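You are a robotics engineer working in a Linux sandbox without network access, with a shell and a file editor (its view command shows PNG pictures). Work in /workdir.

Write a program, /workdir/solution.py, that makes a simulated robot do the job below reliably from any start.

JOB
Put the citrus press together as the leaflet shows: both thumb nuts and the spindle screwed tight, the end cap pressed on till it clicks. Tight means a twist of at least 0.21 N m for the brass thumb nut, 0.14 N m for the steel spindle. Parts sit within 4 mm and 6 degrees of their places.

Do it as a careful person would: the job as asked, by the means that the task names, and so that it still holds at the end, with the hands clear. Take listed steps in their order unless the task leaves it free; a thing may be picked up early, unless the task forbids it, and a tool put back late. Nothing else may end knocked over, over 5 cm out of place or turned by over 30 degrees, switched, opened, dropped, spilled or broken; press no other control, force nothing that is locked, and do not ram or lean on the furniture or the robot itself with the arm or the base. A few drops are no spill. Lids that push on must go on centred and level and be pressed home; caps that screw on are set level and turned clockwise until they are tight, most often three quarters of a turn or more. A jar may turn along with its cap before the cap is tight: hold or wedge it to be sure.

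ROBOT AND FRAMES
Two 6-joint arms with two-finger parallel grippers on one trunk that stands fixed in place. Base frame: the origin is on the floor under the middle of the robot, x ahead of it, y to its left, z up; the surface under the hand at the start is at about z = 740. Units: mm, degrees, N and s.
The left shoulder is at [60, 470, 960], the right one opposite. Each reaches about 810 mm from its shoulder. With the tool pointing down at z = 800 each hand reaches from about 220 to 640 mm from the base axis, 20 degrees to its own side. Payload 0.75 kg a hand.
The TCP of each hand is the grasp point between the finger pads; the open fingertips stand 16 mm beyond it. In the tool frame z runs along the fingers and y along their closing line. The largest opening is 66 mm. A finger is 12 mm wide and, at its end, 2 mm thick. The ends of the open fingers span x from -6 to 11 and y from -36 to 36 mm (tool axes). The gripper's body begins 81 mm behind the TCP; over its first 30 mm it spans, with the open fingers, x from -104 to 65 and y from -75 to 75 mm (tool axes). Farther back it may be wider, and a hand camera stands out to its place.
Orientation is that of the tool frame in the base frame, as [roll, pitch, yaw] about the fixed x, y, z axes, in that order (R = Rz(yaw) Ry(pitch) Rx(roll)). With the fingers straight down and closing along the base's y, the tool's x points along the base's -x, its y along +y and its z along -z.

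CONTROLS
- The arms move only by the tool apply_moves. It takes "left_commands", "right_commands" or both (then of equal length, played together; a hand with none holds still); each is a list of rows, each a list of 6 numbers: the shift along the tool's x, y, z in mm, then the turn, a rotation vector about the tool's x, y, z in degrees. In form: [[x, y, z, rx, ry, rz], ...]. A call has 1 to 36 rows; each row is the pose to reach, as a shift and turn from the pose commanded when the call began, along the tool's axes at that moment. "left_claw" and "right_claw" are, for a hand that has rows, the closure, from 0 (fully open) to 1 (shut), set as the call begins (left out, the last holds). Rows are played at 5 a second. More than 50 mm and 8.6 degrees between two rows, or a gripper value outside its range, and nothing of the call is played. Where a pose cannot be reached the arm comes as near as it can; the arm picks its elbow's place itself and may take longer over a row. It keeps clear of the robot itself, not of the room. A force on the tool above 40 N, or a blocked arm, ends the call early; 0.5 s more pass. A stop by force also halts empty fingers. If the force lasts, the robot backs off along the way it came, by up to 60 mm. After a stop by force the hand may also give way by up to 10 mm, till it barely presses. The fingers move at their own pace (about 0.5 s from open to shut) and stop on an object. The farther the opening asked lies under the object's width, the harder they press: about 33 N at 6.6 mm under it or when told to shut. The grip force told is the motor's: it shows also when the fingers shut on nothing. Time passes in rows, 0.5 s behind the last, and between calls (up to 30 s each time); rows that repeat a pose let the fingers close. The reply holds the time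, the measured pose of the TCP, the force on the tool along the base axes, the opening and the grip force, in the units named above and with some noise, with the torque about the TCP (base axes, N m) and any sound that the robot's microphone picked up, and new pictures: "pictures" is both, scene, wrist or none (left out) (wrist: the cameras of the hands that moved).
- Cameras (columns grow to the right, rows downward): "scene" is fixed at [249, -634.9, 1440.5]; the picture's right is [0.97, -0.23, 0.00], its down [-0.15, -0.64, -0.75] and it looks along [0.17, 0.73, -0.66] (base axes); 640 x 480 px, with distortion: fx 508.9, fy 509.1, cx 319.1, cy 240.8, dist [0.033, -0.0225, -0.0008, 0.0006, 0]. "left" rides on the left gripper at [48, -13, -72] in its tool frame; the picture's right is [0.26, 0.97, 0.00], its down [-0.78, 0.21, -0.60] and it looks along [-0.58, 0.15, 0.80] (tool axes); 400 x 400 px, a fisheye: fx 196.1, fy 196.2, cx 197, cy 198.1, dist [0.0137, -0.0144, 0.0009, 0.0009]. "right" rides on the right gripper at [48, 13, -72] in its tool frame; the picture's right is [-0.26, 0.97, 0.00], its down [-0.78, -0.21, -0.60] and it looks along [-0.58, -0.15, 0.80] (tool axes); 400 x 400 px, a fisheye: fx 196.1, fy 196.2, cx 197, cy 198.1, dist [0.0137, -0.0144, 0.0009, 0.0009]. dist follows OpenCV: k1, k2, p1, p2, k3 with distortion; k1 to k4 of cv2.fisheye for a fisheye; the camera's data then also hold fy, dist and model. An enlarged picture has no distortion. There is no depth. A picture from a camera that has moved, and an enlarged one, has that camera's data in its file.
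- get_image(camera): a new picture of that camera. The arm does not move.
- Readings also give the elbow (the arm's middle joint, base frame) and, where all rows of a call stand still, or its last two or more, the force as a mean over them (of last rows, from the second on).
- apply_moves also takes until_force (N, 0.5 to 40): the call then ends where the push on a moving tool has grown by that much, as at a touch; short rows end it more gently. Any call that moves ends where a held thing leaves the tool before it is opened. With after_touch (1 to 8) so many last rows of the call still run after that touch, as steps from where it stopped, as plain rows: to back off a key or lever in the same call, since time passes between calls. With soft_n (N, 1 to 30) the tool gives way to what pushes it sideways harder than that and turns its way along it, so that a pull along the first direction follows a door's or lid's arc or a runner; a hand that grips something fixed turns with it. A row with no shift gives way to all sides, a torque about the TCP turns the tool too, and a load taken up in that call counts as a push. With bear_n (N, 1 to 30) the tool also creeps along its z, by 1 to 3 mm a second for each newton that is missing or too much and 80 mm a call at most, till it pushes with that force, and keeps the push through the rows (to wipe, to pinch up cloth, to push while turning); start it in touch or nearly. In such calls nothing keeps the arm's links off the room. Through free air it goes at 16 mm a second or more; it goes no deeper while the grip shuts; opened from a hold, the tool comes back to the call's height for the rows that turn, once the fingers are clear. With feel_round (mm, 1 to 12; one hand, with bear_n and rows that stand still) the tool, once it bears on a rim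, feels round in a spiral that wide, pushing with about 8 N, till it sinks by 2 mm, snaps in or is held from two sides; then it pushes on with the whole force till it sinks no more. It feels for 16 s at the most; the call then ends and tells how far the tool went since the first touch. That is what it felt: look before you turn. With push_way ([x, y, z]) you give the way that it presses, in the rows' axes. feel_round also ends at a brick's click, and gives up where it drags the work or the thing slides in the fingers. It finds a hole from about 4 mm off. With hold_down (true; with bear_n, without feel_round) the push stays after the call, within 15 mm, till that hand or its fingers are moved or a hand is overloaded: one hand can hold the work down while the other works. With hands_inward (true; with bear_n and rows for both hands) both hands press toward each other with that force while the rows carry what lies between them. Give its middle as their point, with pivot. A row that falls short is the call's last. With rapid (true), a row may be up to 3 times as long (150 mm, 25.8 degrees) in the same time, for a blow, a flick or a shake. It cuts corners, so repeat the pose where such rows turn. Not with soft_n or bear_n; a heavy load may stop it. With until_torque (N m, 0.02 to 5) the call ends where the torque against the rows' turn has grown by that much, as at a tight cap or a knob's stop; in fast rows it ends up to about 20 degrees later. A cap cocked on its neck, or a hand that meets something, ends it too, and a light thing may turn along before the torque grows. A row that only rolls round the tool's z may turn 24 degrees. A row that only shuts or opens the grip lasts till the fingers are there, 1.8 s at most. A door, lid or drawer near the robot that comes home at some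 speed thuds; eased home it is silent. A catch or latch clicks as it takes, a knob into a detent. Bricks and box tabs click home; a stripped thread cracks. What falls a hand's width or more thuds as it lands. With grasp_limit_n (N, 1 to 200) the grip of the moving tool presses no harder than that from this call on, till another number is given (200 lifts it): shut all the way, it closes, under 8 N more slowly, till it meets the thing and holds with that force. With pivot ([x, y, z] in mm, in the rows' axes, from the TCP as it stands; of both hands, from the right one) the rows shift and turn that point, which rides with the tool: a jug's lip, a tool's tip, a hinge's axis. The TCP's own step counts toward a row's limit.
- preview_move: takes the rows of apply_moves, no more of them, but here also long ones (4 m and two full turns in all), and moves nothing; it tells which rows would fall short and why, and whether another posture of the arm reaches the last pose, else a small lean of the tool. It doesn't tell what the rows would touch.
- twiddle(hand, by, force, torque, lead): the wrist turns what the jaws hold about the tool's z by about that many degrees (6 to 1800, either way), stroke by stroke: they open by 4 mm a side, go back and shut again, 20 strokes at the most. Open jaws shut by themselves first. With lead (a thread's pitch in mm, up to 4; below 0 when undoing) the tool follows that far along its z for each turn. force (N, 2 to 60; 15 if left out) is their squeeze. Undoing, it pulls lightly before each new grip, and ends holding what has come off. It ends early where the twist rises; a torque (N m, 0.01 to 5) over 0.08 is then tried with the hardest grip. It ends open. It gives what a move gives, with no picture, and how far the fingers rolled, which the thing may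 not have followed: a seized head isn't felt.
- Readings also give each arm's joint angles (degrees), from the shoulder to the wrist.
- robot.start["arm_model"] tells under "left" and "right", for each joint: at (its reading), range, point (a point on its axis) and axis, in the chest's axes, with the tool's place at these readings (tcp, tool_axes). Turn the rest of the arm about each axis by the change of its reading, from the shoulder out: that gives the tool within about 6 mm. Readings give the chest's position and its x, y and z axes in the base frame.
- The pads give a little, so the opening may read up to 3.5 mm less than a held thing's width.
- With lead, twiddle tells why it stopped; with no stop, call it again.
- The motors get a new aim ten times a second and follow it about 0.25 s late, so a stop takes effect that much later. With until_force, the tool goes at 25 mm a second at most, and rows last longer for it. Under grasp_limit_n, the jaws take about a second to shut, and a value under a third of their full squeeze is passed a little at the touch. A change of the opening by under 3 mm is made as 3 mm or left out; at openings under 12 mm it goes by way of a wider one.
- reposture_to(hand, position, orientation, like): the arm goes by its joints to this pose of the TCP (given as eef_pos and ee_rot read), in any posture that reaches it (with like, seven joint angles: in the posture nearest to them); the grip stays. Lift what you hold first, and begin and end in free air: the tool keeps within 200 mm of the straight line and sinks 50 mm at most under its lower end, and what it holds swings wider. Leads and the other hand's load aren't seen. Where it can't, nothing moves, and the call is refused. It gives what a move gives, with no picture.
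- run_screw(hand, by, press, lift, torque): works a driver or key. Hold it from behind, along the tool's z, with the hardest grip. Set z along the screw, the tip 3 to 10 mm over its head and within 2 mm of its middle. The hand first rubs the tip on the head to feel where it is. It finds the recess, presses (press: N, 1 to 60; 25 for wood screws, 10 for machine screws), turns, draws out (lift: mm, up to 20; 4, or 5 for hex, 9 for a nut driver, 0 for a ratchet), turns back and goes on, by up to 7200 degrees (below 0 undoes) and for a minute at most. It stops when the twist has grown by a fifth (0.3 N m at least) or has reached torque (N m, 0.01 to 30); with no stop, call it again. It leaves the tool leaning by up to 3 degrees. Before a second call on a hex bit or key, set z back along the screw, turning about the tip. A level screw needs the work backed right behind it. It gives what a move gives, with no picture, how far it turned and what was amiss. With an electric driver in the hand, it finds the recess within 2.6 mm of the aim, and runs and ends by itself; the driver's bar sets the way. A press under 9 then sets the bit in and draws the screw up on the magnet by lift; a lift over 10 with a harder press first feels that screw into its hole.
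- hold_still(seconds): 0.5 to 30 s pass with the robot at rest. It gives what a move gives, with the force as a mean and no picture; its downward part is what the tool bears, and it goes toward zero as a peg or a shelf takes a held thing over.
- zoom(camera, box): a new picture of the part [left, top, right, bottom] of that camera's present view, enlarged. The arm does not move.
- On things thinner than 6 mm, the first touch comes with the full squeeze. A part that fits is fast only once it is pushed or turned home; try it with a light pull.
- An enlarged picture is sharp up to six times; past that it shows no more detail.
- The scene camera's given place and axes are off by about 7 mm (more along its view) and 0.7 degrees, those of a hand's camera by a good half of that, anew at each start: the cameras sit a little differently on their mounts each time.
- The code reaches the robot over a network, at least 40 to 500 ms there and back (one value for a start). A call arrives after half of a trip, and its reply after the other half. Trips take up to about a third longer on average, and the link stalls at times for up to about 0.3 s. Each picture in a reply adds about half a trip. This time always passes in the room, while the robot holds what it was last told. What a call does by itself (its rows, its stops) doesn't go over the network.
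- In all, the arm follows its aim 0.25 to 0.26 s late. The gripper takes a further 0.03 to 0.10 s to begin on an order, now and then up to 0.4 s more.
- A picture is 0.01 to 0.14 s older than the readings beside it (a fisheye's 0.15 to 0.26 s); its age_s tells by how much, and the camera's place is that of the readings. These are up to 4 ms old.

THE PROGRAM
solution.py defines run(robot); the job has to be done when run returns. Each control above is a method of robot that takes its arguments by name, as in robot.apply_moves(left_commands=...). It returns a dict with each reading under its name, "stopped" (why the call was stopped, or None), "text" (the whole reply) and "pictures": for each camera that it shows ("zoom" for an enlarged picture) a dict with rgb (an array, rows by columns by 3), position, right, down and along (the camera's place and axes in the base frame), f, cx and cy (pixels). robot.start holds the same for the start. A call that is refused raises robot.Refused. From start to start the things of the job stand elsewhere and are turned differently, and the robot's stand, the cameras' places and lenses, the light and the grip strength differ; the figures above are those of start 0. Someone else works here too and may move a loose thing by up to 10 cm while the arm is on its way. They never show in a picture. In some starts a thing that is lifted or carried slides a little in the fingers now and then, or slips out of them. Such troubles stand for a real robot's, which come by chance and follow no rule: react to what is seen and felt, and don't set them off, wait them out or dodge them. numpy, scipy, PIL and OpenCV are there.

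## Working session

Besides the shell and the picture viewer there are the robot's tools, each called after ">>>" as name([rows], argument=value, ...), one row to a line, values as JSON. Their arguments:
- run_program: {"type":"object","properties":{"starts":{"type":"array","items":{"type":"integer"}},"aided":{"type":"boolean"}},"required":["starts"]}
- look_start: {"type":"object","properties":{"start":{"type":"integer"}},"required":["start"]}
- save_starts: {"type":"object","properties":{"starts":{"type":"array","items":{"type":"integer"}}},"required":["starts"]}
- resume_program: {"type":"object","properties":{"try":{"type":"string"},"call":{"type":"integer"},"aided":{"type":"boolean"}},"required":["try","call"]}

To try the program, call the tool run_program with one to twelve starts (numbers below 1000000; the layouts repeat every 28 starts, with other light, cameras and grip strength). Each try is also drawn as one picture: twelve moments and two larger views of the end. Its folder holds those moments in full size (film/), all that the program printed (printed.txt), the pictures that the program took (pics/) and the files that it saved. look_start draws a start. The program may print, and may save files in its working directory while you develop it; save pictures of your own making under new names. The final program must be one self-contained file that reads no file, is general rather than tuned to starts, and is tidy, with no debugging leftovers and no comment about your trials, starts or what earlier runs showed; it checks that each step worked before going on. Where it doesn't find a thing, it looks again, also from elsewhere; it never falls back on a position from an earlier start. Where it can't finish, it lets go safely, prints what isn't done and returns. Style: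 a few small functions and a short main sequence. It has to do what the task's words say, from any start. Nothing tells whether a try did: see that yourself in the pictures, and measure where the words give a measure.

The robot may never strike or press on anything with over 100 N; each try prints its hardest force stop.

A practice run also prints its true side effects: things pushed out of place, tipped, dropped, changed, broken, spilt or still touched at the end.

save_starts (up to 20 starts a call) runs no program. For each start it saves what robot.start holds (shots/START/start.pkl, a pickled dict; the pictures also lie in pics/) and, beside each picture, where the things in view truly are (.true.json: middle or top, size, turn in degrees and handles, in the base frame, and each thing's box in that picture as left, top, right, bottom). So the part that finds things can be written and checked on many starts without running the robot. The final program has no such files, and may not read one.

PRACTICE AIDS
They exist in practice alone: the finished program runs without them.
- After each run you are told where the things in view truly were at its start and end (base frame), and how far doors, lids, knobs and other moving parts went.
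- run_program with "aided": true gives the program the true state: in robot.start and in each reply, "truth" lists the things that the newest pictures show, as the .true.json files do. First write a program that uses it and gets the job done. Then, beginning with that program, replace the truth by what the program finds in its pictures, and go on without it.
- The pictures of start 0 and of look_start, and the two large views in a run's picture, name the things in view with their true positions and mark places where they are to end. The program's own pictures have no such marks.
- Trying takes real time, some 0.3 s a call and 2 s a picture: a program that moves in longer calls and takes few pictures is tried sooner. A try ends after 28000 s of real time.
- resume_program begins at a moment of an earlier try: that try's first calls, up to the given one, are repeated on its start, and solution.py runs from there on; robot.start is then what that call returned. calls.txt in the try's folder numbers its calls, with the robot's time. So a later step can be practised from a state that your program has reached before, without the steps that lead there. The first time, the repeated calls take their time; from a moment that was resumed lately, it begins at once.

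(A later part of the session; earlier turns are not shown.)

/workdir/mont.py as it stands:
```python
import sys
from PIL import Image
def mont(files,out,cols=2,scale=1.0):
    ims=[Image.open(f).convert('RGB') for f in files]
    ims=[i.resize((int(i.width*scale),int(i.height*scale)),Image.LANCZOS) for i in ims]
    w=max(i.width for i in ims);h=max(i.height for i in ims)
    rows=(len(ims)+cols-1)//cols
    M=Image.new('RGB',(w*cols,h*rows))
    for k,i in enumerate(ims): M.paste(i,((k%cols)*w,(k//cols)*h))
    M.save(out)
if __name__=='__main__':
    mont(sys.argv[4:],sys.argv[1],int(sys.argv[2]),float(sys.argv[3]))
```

>>> run_program(starts=[1], aided=true)

```text
start 1: the program ran to its end; ended at 76 s after 50 calls; force stops 0; side effects: none; picture: runs/007_start1/film.png
truly, at the start (base frame, mm): press base middle [449.0, 123.0, 857.0], turned -88.0 degrees; black drip dish middle [628.0, 314.0, 747.0], turned -85.0 degrees; juice beaker middle [708.0, 296.0, 770.0], turned 82.0 degrees; wide red bracket middle [539.0, 308.0, 744.0], turned -92.0 degrees; juice cone middle [352.0, -39.0, 754.0], turned -156.0 degrees; brass pip sieve middle [295.0, -163.0, 748.0], turned -110.0 degrees; ribbed reamer middle [314.0, -246.0, 757.0], turned -56.0 degrees; black sleeve middle [642.0, -131.0, 782.0], turned 98.0 degrees; return spring middle [519.0, -287.0, 767.0], turned 11.0 degrees; black sleeve middle [548.0, -28.0, 782.0], turned 60.0 degrees; return spring middle [385.0, -222.0, 767.0], turned 22.0 degrees; domed press plate middle [381.0, 322.0, 751.0], turned -88.0 degrees; narrow red bridge middle [299.0, 342.0, 747.0], turned -78.0 degrees; black handwheel middle [336.0, 193.0, 746.0], turned 79.0 degrees; brass thumb nut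 middle [357.0, 115.0, 747.0], turned 83.0 degrees; brass thumb nut middle [546.0, 162.0, 747.0], turned 58.0 degrees
truly, at the end (base frame, mm): press base middle [432.0, 71.0, 857.0], turned -70.0 degrees; black drip dish middle [628.0, 314.0, 747.0], turned -85.0 degrees; juice beaker middle [708.0, 296.0, 770.0], turned 82.0 degrees; wide red bracket middle [539.0, 308.0, 744.0], turned -92.0 degrees; juice cone middle [352.0, -39.0, 754.0], turned -156.0 degrees; brass pip sieve middle [295.0, -163.0, 748.0], turned -110.0 degrees; ribbed reamer middle [314.0, -246.0, 757.0], turned -56.0 degrees; black sleeve middle [642.0, -131.0, 782.0], turned 98.0 degrees; return spring middle [519.0, -287.0, 767.0], turned 11.0 degrees; black sleeve middle [548.0, -28.0, 782.0], turned 60.0 degrees; return spring middle [385.0, -222.0, 767.0], turned 22.0 degrees; domed press plate middle [381.0, 322.0, 751.0], turned -88.0 degrees; narrow red bridge middle [299.0, 342.0, 747.0], turned -78.0 degrees; black handwheel middle [336.0, 193.0, 746.0], turned 79.0 degrees; brass thumb nut middle [336.0, 104.0, 747.0], turned 79.0 degrees; brass thumb nut middle [546.0, 162.0, 747.0], turned 58.0 degrees
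at [442.1, 184.7, 843.3] [-2.46, 1.63, 1.96] [0.03, 0.0, 0.0] 66.1 0.0
grip [455.8, 201.2, 844.5] [-0.93, 8.85, 5.01] [0.0, -0.02, -0.02] 11.9 25.2
drag10 [459.3, 198.1, 843.7] [-2.64, 12.24, 4.99] [-0.03, 0.05, -0.06] 9.5 25.2
drag20 [462.3, 195.7, 841.8] [-3.24, 15.05, 5.39] [0.0, 0.05, -0.14] 8.6 25.0
drag30 [465.8, 192.9, 840.7] [-5.46, 19.38, 6.53] [0.04, 0.12, -0.17] 7.7 25.3
drag40 [468.1, 183.5, 839.4] [-2.49, 18.32, 3.48] [-0.07, -0.01, -0.18] 6.8 25.2
drag50 [469.1, 175.0, 838.4] [-2.14, 18.17, 3.42] [-0.07, 0.02, -0.26] 6.3 25.5
drag60 [449.2, 137.3, 839.0] [-10.21, 14.48, 4.52] [-0.56, -0.69, -0.14] 5.2 24.9
drag70 [455.5, 135.2, 840.0] [-10.4, 18.1, 5.49] [-0.54, -0.64, -0.22] 4.9 24.9
drag80 [458.0, 124.9, 840.8] [-9.69, 17.78, 6.37] [-0.5, -0.52, -0.24] 4.3 24.9
lift10 [452.5, 119.5, 842.3] [1.4, 2.49, -5.83] [-0.84, -1.04, 0.0] 4.5 25.0
lift20 [445.3, 114.0, 843.9] [5.54, -4.25, -13.14] [-0.87, -1.09, -0.01] 4.5 25.2
lift30 [440.9, 112.7, 846.0] [6.29, -6.38, -17.67] [-0.6, -0.92, 0.08] 4.7 25.7
lift40 [438.2, 113.1, 848.1] [6.53, -7.76, -20.21] [-0.58, -0.71, 0.08] 4.5 25.0
lift50 [436.6, 113.5, 849.8] [6.14, -8.16, -21.37] [-0.65, -0.89, 0.05] 4.5 25.4
lift60 [436.5, 112.7, 851.1] [9.69, -12.06, -24.49] [-0.97, -1.28, 0.0] 4.5 24.9
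```

```bash
cd /workdir; P=runs/007_start1/pics; ls $P; python3 mont.py v/a.png 2 1.2 $P/*_zoom.png $(ls $P/*_scene.png | tail -1); head -12 runs/007_start1/printed.txt
```

```text
000_left.json
000_left.png
000_right.json
000_right.png
000_scene.json
000_scene.png
006_zoom.json
006_zoom.png
010_zoom.json
010_zoom.png
014_zoom.json
014_zoom.png
023_left.json
023_left.png
059_scene.json
059_scene.png
at [442.1, 184.7, 843.3] [-2.46, 1.63, 1.96] [0.03, 0.0, 0.0] 66.1 0.0
grip [455.8, 201.2, 844.5] [-0.93, 8.85, 5.01] [0.0, -0.02, -0.02] 11.9 25.2
drag10 [459.3, 198.1, 843.7] [-2.64, 12.24, 4.99] [-0.03, 0.05, -0.06] 9.5 25.2
drag20 [462.3, 195.7, 841.8] [-3.24, 15.05, 5.39] [0.0, 0.05, -0.14] 8.6 25.0
drag30 [465.8, 192.9, 840.7] [-5.46, 19.38, 6.53] [0.04, 0.12, -0.17] 7.7 25.3
drag40 [468.1, 183.5, 839.4] [-2.49, 18.32, 3.48] [-0.07, -0.01, -0.18] 6.8 25.2
drag50 [469.1, 175.0, 838.4] [-2.14, 18.17, 3.42] [-0.07, 0.02, -0.26] 6.3 25.5
drag60 [449.2, 137.3, 839.0] [-10.21, 14.48, 4.52] [-0.56, -0.69, -0.14] 5.2 24.9
drag70 [455.5, 135.2, 840.0] [-10.4, 18.1, 5.49] [-0.54, -0.64, -0.22] 4.9 24.9
drag80 [458.0, 124.9, 840.8] [-9.69, 17.78, 6.37] [-0.5, -0.52, -0.24] 4.3 24.9
lift10 [452.5, 119.5, 842.3] [1.4, 2.49, -5.83] [-0.84, -1.04, 0.0] 4.5 25.0
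lift20 [445.3, 114.0, 843.9] [5.54, -4.25, -13.14] [-0.87, -1.09, -0.01] 4.5 25.2
```

View /workdir/v/a.png

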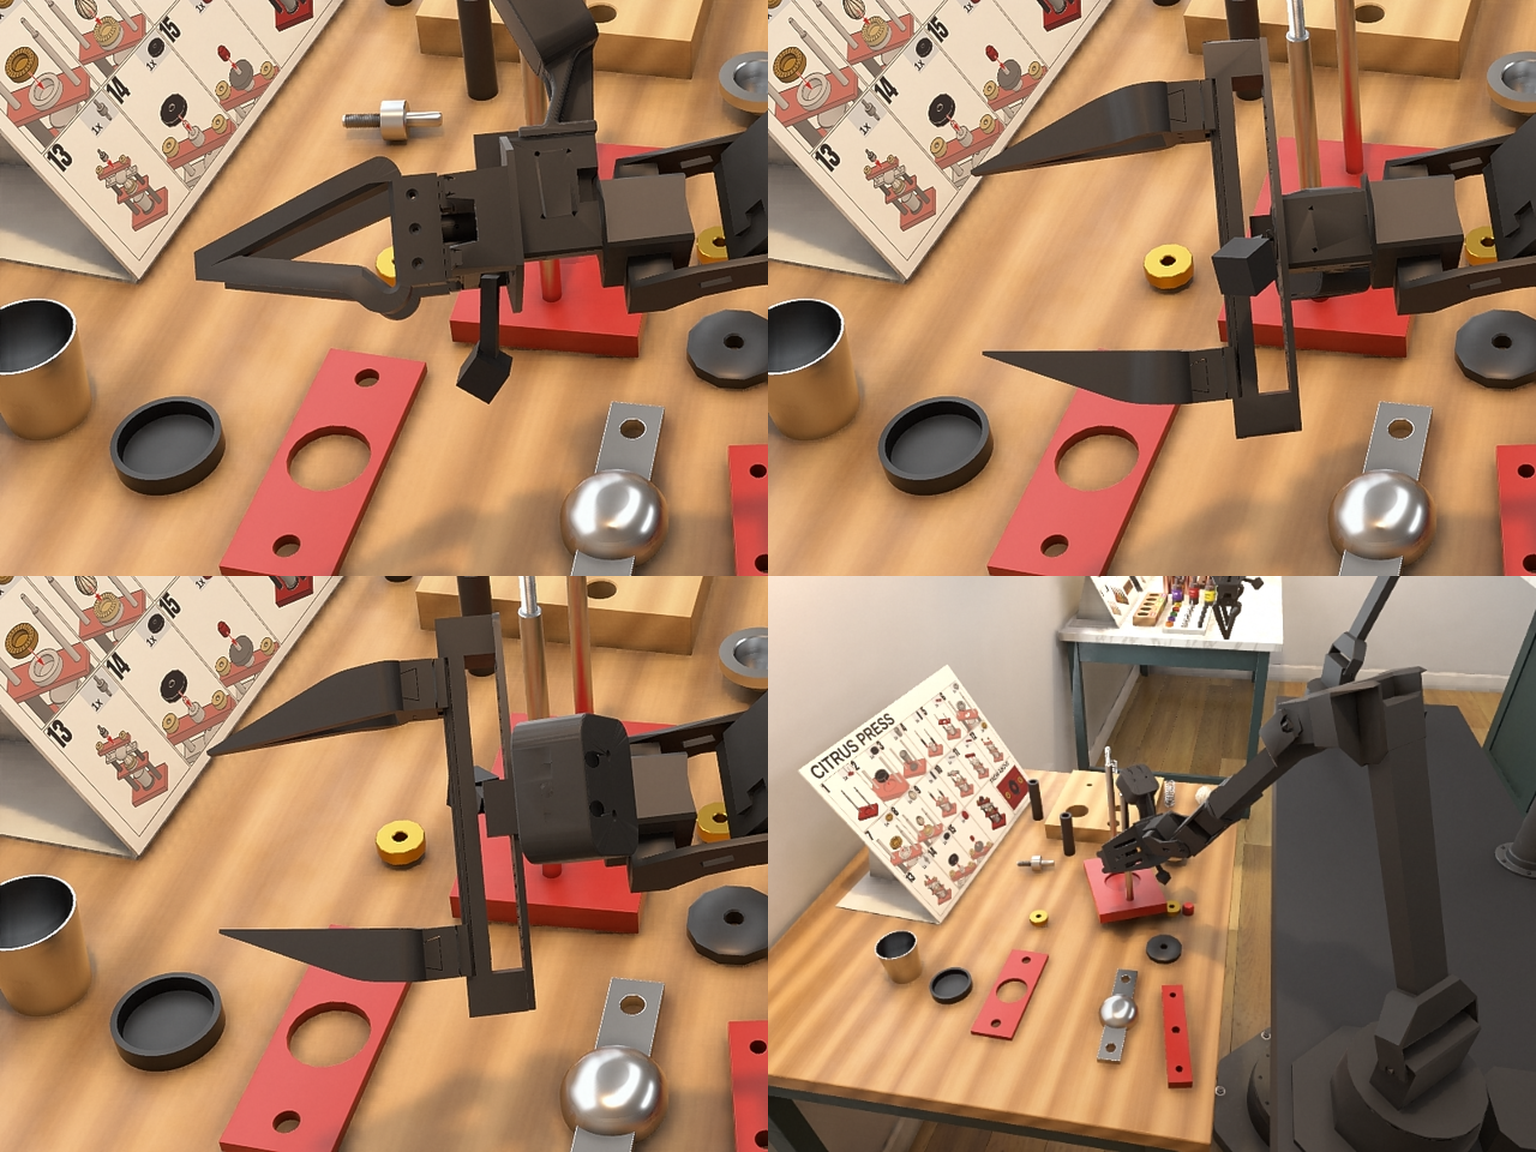

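```bash
cd /workdir; ls dev runs shots | head -80; cat dev/kin.py
```

```text
dev:
e1.py
e2.py
e3.py
e4.py
exp.py
kin.py
models.py
pfit.py
plot.py
t1.py
t2.py
t3.py
t4.py
t5.py
t6.py
t7.py
vis.py

runs:
002_start0
003_start0
004_start0
004_start1
005_start1
006_start0
006_start2
007_start1

shots:
0
1
10
11
12
13
14
15
16
17
18
19
2
3
4
5
6
7
8
9
import numpy as np, cv2, pickle, time
from scipy.spatial.transform import Rotation
SIDE={'left':1,'right':-1}
def rot(v): return Rotation.from_rotvec(np.radians(np.asarray(v,float))).as_matrix()
def rvec(R): return np.degrees(Rotation.from_matrix(R).as_rotvec())
def rz(a): return rot([0,0,a])
def ry(a): return rot([0,a,0])
def rx(a): return rot([a,0,0])
def frame(p=(0,0,0),R=np.eye(3)):
    T=np.eye(4);T[:3,:3]=R;T[:3,3]=p;return T
inv=np.linalg.inv
L1,OFF,L2,L3=305.85,11.23,300.0,199.7
def shoulder(h): return np.array([60,470*SIDE[h],960.])
def fk(h,q):
    R=rz(q[0]);p=shoulder(h)+R@ry(q[1]+OFF)@[0,0,L1]
    R=R@ry(q[1]+q[2]);p=p+R@[0,0,L2]
    R=R@rz(q[3])@ry(q[4])@rz(q[5])
    return frame(p+R@[0,0,L3],R)
def ik(h,T):
    w=T[:3,3]-L3*T[:3,2]-shoulder(h);d=np.linalg.norm(w)
    c=(d*d-L1*L1-L2*L2)/(2*L1*L2)
    if abs(c)>1: return None
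    e=np.arccos(c);az=np.degrees(np.arctan2(w[1],w[0]))
    a=np.degrees(np.arctan2(np.hypot(w[0],w[1]),w[2])-np.arctan2(L2*np.sin(e),L1+L2*c))
    q2,q4=a-OFF,np.degrees(e)+OFF
    M=(rz(az)@ry(q2+q4)).T@T[:3,:3]
    return np.array([az,q2,q4,*np.degrees([np.arctan2(M[1,2],M[0,2]),np.arccos(np.clip(M[2,2],-1,1)),np.arctan2(M[2,1],-M[2,0])])])
def readpose(r,h): return frame(r[h+'_eef_pos'],Rotation.from_euler('xyz',r[h+'_ee_rot'],degrees=True).as_matrix())
def readq(r,h):
    a=np.array(r[h+'_joint angles'])[[0,1,3,4,5,6]];s=-SIDE[h]
    return a*[s,1,1,s,1,s]
def tool(p,yaw=0,tilt=0,spin=0):
    "fingers lean toward azimuth yaw by tilt; spin 0: camera on the underside"
    return frame(p,rz(yaw)@ry(180-tilt)@rz(spin))
```

```bash
cd /workdir; cat dev/exp.py; cat dev/vis.py; cat dev/models.py
```

```text
LOG=[]
class Rig:
    def __init__(s,robot):
        s.robot=robot;s.r=robot.start
        s.cmd={h:readpose(s.r,h) for h in SIDE}
    def call(s,name,**k):
        r=getattr(s.robot,name)(**k)
        if 'left_eef_pos' in r: s.r=r
        LOG.append((name,k,{h:s.cmd[h].copy() for h in SIDE},r if 'left_eef_pos' in r else {**s.r,**r}))
        if r.get('stopped'): print(name,'stopped',r['stopped'])
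        return r
    def play(s,h,poses,claw=None,**k):
        for i in range(0,len(poses),36):
            part=poses[i:i+36];B=inv(s.cmd[h])
            rows=[[float(v) for v in (*(B@T)[:3,3],*rvec((B@T)[:3,:3]))] for T in part]
            s.cmd[h]=part[-1]
            if claw is not None: k[h+'_claw']=claw
            r=s.call('apply_moves',**{h+'_commands':rows},**k)
            if r['stopped']: s.cmd[h]=readpose(r,h);break
        return r
    def joint(s,h,T,**k):
        a,b=ik(h,s.cmd[h]),ik(h,T)
        for n in range(1,200):
            P=[fk(h,a+(b-a)*i/n) for i in range(n+1)]
            D=[inv(x)@y for x,y in zip(P,P[1:])]
            if max(np.linalg.norm(d[:3,3]) for d in D)<40 and max(np.linalg.norm(rvec(d[:3,:3])) for d in D)<8: break
        return s.play(h,P[1:]+[T],**k)
    def line(s,h,T,step=30,hold=1,**k):
        A=s.cmd[h];v=rvec(A[:3,:3].T@T[:3,:3]);d=T[:3,3]-A[:3,3]
        n=int(max(np.linalg.norm(d)/step,np.linalg.norm(v)/8))+1
        return s.play(h,[frame(A[:3,3]+d*i/n,A[:3,:3]@rot(v*i/n)) for i in range(1,n+1)]+[T]*hold,**k)
    def sync(s,h,T):
        s.cmd[h]=T
        return s.call('reposture_to',hand=h,position=[float(v) for v in T[:3,3]],orientation=[float(v) for v in Rotation.from_matrix(T[:3,:3]).as_euler('xyz',degrees=True)])
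    def pic(s,c): return s.call('get_image',camera=c)['pictures'][c]
    def zoom(s,c,box): return s.call('zoom',camera=c,box=[int(v) for v in box])['pictures']['zoom']
    def save(s):
        pickle.dump((s.robot.start,LOG),open('log.pkl','wb'))
def pix(p,X):
    v=np.array([p['right'],p['down'],p['along']])@(np.asarray(X)-p['position'])
    if p.get('model')=='fisheye':
        r=np.hypot(v[0],v[1]);return np.array([p['cx'],p['cy']])+p['f']*np.arctan2(r,v[2])*v[:2]/r
    return np.array([p['cx'],p['cy']])+p['f']*v[:2]/v[2]
def unit(v): return v/np.maximum(np.linalg.norm(v,axis=-1,keepdims=True),1e-9)
def apply(T,P): return np.asarray(P)@T[:3,:3].T+T[:3,3]
class Lathe:
    def __init__(s,profile,x=0,smooth=35,sides=0):
        s.c=np.array([x,0,0.]);s.p=p=np.array(profile,float);s.sides=sides
        d=np.roll(p,-1,0)-p;s.n=unit(d[:,::-1]*[1,-1]);s.len=np.linalg.norm(d,axis=1)
        s.sharp=(s.n*np.roll(s.n,1,0)).sum(1)<np.cos(np.radians(smooth))
        s.z0=p[:,1].min()-1;g=np.zeros((int((p[:,1].max()-s.z0+1)*4)+1,int(p[:,0].max()*4)+4),np.uint8)
        cv2.fillPoly(g,[np.int32(np.round((p-[0,s.z0])*4*16))],1,shift=4)
        s.g=cv2.erode(g,np.ones((3,3)))>0
    def inside(s,P):
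        r=np.hypot(P[...,0]-s.c[0],P[...,1])*4+.5;z=(P[...,2]-s.z0)*4+.5
        return s.g[np.clip(z,0,s.g.shape[0]-1).astype(int),np.clip(r,0,s.g.shape[1]-1).astype(int)]
    def edges(s,eye,step):
        e=eye-s.c;rho,az=np.hypot(e[0],e[1]),np.arctan2(e[1],e[0]);out=[]
        for k,(r,z) in enumerate(s.p):
            if r>0:
                m=max(12,int(6.28*r/step));a=(np.arange(m)+.5)*2*np.pi/m
                f=[n[0]*(rho*np.cos(a-az)-r)+n[1]*(e[2]-z)>0 for n in (s.n[k-1],s.n[k])]
                a=a[(f[0]|f[1]) if s.sharp[k] else (f[0]^f[1])]
                c,si=np.cos(a),np.sin(a);out.append(np.c_[r*c,r*si,z+0*a,-si,c,0*a,k+0*a])
            nr,nz=s.n[k];r1,z1=s.p[(k+1)%len(s.p)]
            if nr>1e-3 and abs(nr*r-nz*(e[2]-z))<nr*rho:
                m=int(s.len[k]/step+.5);t=(np.arange(m)+.5)/max(m,1)
                for a in az+np.array([-1,1])*np.arccos((nr*r-nz*(e[2]-z))/(nr*rho)):
                    A,B=np.array([[r*np.cos(a),r*np.sin(a),z],[r1*np.cos(a),r1*np.sin(a),z1]])
                    out.append(np.c_[A+t[:,None]*(B-A),np.tile(unit(B-A),(m,1)),k+.5+0*t])
        E=np.vstack(out);E[:,:3]+=s.c;return E
class Slab:
    def __init__(s,hx,hy,z0,z1,holes=()):
        s.hx,s.hy,s.z0,s.z1,s.holes=hx,hy,z0,z1,holes
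    def inside(s,P):
        x,y,z=P[...,0],P[...,1],P[...,2]
        m=(abs(x)<s.hx-.2)&(abs(y)<s.hy-.2)&(z>s.z0+.2)&(z<s.z1-.2)
        for hx,hy,r,zb in s.holes: m&=(np.hypot(x-hx,y-hy)>r+.2)|(z<zb-.2)
        return m
    def edges(s,eye,step):
        out=[];C=np.array([[-1,-1],[1,-1],[1,1],[-1,1]])*[s.hx,s.hy]
        for k in range(4):
            a,b=C[k],C[(k+1)%4]
            for j,(A,B) in enumerate((([*a,s.z0],[*b,s.z0]),([*a,s.z1],[*b,s.z1]),([*a,s.z0],[*a,s.z1]))):
                A,B=np.array(A,float),np.array(B,float);m=int(np.linalg.norm(B-A)/step)+1;t=(np.arange(m)+.5)/m
                out.append(np.c_[A+t[:,None]*(B-A),np.tile(unit(B-A),(m,1)),k*3+j+0*t])
        for i,(x,y,r,zb) in enumerate(s.holes):
            m=max(16,int(6.28*r/step*1.5));a=(np.arange(m)+.5)*2*np.pi/m;c,si=np.cos(a),np.sin(a)
            for j,z in enumerate((max(zb,s.z0),s.z1)): out.append(np.c_[x+r*c,y+r*si,z+0*a,-si,c,0*a,12+2*i+j+0*a])
        return np.vstack(out)
RAY=np.r_[np.arange(.8,8,.8),np.arange(8,60,2.),np.arange(60,260,4.)]
def hidden(P,eye,solids):
    d=eye-P;L=np.linalg.norm(d,axis=1,keepdims=True)
    Q=P[:,None]+np.minimum(RAY,L)[...,None]*(d/L)[:,None]
    return np.any([s.inside(Q).any(1) for s in solids],0)
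def outline(solids,eye,step):
    E=[s.edges(eye,step) for s in solids]
    for i,e in enumerate(E): e[:,6]+=100*i
    E=np.vstack(E)
    return E[~hidden(E[:,:3],eye,solids)]
class View:
    def __init__(s,p):
        s.p=p;s.T=frame(p['position'],Rotation.from_matrix(np.array([p['right'],p['down'],p['along']]).T).as_matrix())
        s.f=np.array([p['f'],p.get('fy',p['f'])]);s.c=np.array([p['cx'],p['cy']]);s.dist=p.get('dist');s.fish=p.get('model')=='fisheye'
        s.rgb=np.asarray(p['rgb']);s.img=cv2.GaussianBlur(s.rgb.astype(np.float32),(0,0),.8)
        s.lvl=cv2.GaussianBlur(s.img.mean(2),(0,0),2.5)+30
    def proj(s,V):
        if s.fish:
            r=np.hypot(V[...,0],V[...,1])+1e-9;t=np.arctan2(r,V[...,2]);t2=t*t;k=s.dist
            u=V[...,:2]*(t*(1+t2*(k[0]+t2*(k[1]+t2*(k[2]+t2*k[3]))))/r)[...,None]
        else:
            u=V[...,:2]/np.maximum(V[...,2:],1)
            if s.dist is not None:
                r2=np.minimum((u*u).sum(-1,keepdims=True),1);u=u*(1+r2*(s.dist[0]+r2*s.dist[1]))
        return u*s.f+s.c
    def pix(s,P,T=None): return s.proj(apply(inv(s.T if T is None else T),P))
    def sees(s,u,m=3):
        h,w=s.rgb.shape[:2];ok=(u[...,0]>m)&(u[...,1]>m)&(u[...,0]<w-1-m)&(u[...,1]<h-1-m)
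        return ok&(np.linalg.norm(u-s.c,axis=-1)<205-m) if s.fish else ok
    def profile(s,u,n,w):
        o=np.arange(-w-1,w+1.01,.5);t=n[:,::-1]*[1,-1];acc=0
        for k in(-1.5,0,1.5):
            m=(u[:,None]+o[:,None]*n[:,None]+k*t[:,None]).astype(np.float32)
            acc=acc+cv2.remap(s.img,m[...,0],m[...,1],cv2.INTER_LINEAR,borderMode=cv2.BORDER_REPLICATE)/3
        return o[2:-2],np.linalg.norm(acc[:,4:]-acc[:,:-4],axis=2)/s.lvl[u[:,1].astype(int),u[:,0].astype(int)][:,None]
def sight(v,M,E):
    u=v.proj(apply(M,E[:,:3]));t=unit(v.proj(apply(M,E[:,:3]+.2*E[:,3:6]))-u)
    return u,t[:,::-1]*[1,-1]
def snap(v,u,n,w):
    o,g=v.profile(u,n,w)
    peak=(g[:,1:-1]>=g[:,:-2])&(g[:,1:-1]>g[:,2:])
    sc=peak*np.minimum(g[:,1:-1],.6)*np.exp(-.5*(o[1:-1]/(.7*w))**2)
    k=sc.argmax(1)+1;i=np.arange(len(u));a,b,c=g[i,k-1],g[i,k],g[i,k+1]
    d=o[k]+.25*(a-c)/np.minimum(a-2*b+c,-1e-6)*(sc.max(1)>0)
    return d,np.clip((b-.04)/.2,0,1)*(sc.max(1)>0)
def twist(x): return frame(x[:3],rot(x[3:]))
def ridges(v,spread=1):
    if not hasattr(v,'rid'): v.rid={}
    if spread not in v.rid:
        gx,gy=(cv2.Sobel(v.img,cv2.CV_32F,*d,ksize=3)/(4*v.lvl[...,None]) for d in((1,0),(0,1)))
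        xx,xy,yy=(gx*gx).sum(2),(gx*gy).sum(2),(gy*gy).sum(2);tot=xx+yy;out=[]
        for a in np.arange(8)*np.pi/8:
            c,s=np.float32(np.cos(a)),np.float32(np.sin(a));g=c*c*xx+2*c*s*xy+s*s*yy
            m=tot/(tot+.012)*(g/(tot+1e-6))**4
            m=cv2.dilate(m,np.ones((2*spread+1,)*2)) if spread else m
            out.append(cv2.GaussianBlur(m,(0,0),.5+.5*spread))
        v.rid[spread]=np.array(out)
    return v.rid[spread]
def slide(v,u,n,w,spread=1):
    R=np.pad(ridges(v,spread),((0,0),(w,w),(w,w)));ok=v.sees(u);S=np.zeros((2*w+1,2*w+1),np.float32)
    k=np.round(np.arctan2(n[:,1],n[:,0])/np.pi*8).astype(int)%8
    for (x,y),a in zip(np.round(u[ok]).astype(int),k[ok]): S+=R[a,y:y+2*w+1,x:x+2*w+1]
    j,i=np.unravel_index(S.argmax(),S.shape)
    return np.array([i-w,j-w]),S.max()/max(ok.sum(),1)
def solve(terms,place,sigma,x=None,widths=(6,4,3,2,2),px=4):
    sigma=np.asarray(sigma,float);x=np.zeros(len(sigma)) if x is None else x.copy();Es=None
    for it,w in enumerate(widths):
        Ms=place(x)
        if it in(0,2): Es=[outline(s,inv(m)[:3,3],max(.4,px*np.linalg.norm(m[:3,3])/v.f[0])) for (v,s),m in zip(terms,Ms)]
        dM=[place(x+1e-3*e) for e in np.eye(len(x))];J=[];D=[];W=[];info=[]
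        for k,((v,s),m,E) in enumerate(zip(terms,Ms,Es)):
            u,n=sight(v,m,E);ok=v.sees(u)
            if hasattr(v,'mask'): ok[ok]=~v.mask[u[ok,1].astype(int),u[ok,0].astype(int)]
            if not ok.any(): info.append(None);continue
            u,n,E=u[ok],n[ok],E[ok];d,wt=snap(v,u,n,w)
            J.append(np.array([((v.proj(apply(q[k],E[:,:3]))-u)*n).sum(1)*1e3 if (q[k]!=m).any() else 0*d for q in dM]).T);D.append(d);W.append(wt);info.append((E,u,n,d,wt))
        if not J: return x,info,None
        J,D,W=np.vstack(J),np.concatenate(D),np.concatenate(W);dx=0*x
        for c in(.6*w,.4*w,.3*w,.3*w):
            r=D-J@dx;ww=W/(1+(r/c)**2)**2;H=J.T@(J*ww[:,None])+np.diag(sigma**-2.)
            dx=np.linalg.solve(H,J.T@(ww*D)-x/sigma**2)
        x=x+dx
    return x,info,H
def ring(ri,ro,z0,z1,x=0): return Lathe([(ri,z0),(ro,z0),(ro,z1),(ri,z1)],x)
def column(x): return Lathe([(0,20),(6,20),(6,206.5),(4,206.5),(4,234),(3,235),(0,235)],x)
M={
'base':[Slab(85,55,0,20,[(0,0,29.8,15)]),column(-58),column(58)],
'dish':[Lathe([(0,0),(29,0),(29,14),(25.4,14),(25.4,3),(0,3)])],
'beaker':[Lathe([(0,0),(22.5,0),(28,60),(26.6,60),(21.2,2),(0,2)])],
'bracket':[Slab(76,29,0,8,[(-58,0,6.8,0),(58,0,6.8,0),(0,0,22.2,0)])],
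'cone':[Lathe([(4,0),(7,0),(20,19.5),(29,19.5),(29,29),(19.3,29),(18.3,28),(18.3,21)])],
'sieve':[Lathe([(0,0),(17,0),(17,7),(27,7),(27,16),(15.6,16),(15.6,9),(0,9)])],
'reamer':[Lathe([(0,0),(14,0),(14,6),(18,6),(18,11),(16.5,19),(13.5,26),(9,31.5),(3.5,35),(0,35)])],
'sleeve':[ring(6.6,11,0,85)],
'spring':[ring(8,9.8,0,55)],
'plate':[Slab(76,15,0,8,[(-58,0,6.8,0),(58,0,6.8,0)]),Lathe([(0,0),(28,0),(28,4),(27,10),(20,16.5),(11,21),(0,22)])],
'bridge':[Slab(76,15,0,14,[(-58,0,4.5,0),(58,0,4.5,0),(0,0,5.5,0)])],
'wheel':[ring(5.5,27.4,0,11.5)],
'nut':[Lathe([(4.2,0),(9,0),(9,5.5),(14.7,5.5),(14.7,15),(4.2,15)])],
'cap':[Lathe([(5,0),(10,0),(10,13),(7,17),(0,17),(0,12),(5,12)])],
'spindle':[Lathe([(0,0),(4.8,0),(4.8,27.5),(13,27.5),(13,43),(5,43),(5,67),(0,67)])],
'rack':[Slab(100,100,0,35)],
}
NAMES={'press base':'base','black drip dish':'dish','juice beaker':'beaker','wide red bracket':'bracket','juice cone':'cone','brass pip sieve':'sieve','ribbed reamer':'reamer','black sleeve':'sleeve','return spring':'spring','domed press plate':'plate','narrow red bridge':'bridge','black handwheel':'wheel','brass thumb nut':'nut','steel spindle':'spindle'}
def truth(s):
    import json
    T={}
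    for c in ['scene','left','right']:
        for t in json.load(open(f'/workdir/shots/{s}/pics/000_{c}.true.json'))['things']: T[(t['name'],tuple(t['centre']))]=t
    return [(NAMES.get(t['name'],t['name']),frame([*t['centre'][:2],t['foot_top_z'][0]],rz(t['yaw']))) for t in T.values()]
def draw(v,things,T=None,scale=1,img=None,col=(0,255,0),step=1):
    im=cv2.resize(v.rgb,None,fx=scale,fy=scale,interpolation=cv2.INTER_CUBIC) if img is None else img
    T=v.T if T is None else T
    for n,P in things:
        E=outline(M[n],apply(inv(P),T[:3,3]),step);u=v.pix(apply(P,E[:,:3]),T)
        for a in u[v.sees(u,0)]: im[int((a[1]+.5)*scale),int((a[0]+.5)*scale)]=col
    return im
def sheet(ims,cols,out):
    h=max(i.shape[0] for i in ims);w=max(i.shape[1] for i in ims);R=(len(ims)+cols-1)//cols
    S=np.zeros((h*R,w*cols,3),np.uint8)
    for k,i in enumerate(ims): S[k//cols*h:k//cols*h+i.shape[0],k%cols*w:k%cols*w+i.shape[1]]=i
    cv2.imwrite(out,S[...,::-1])
```

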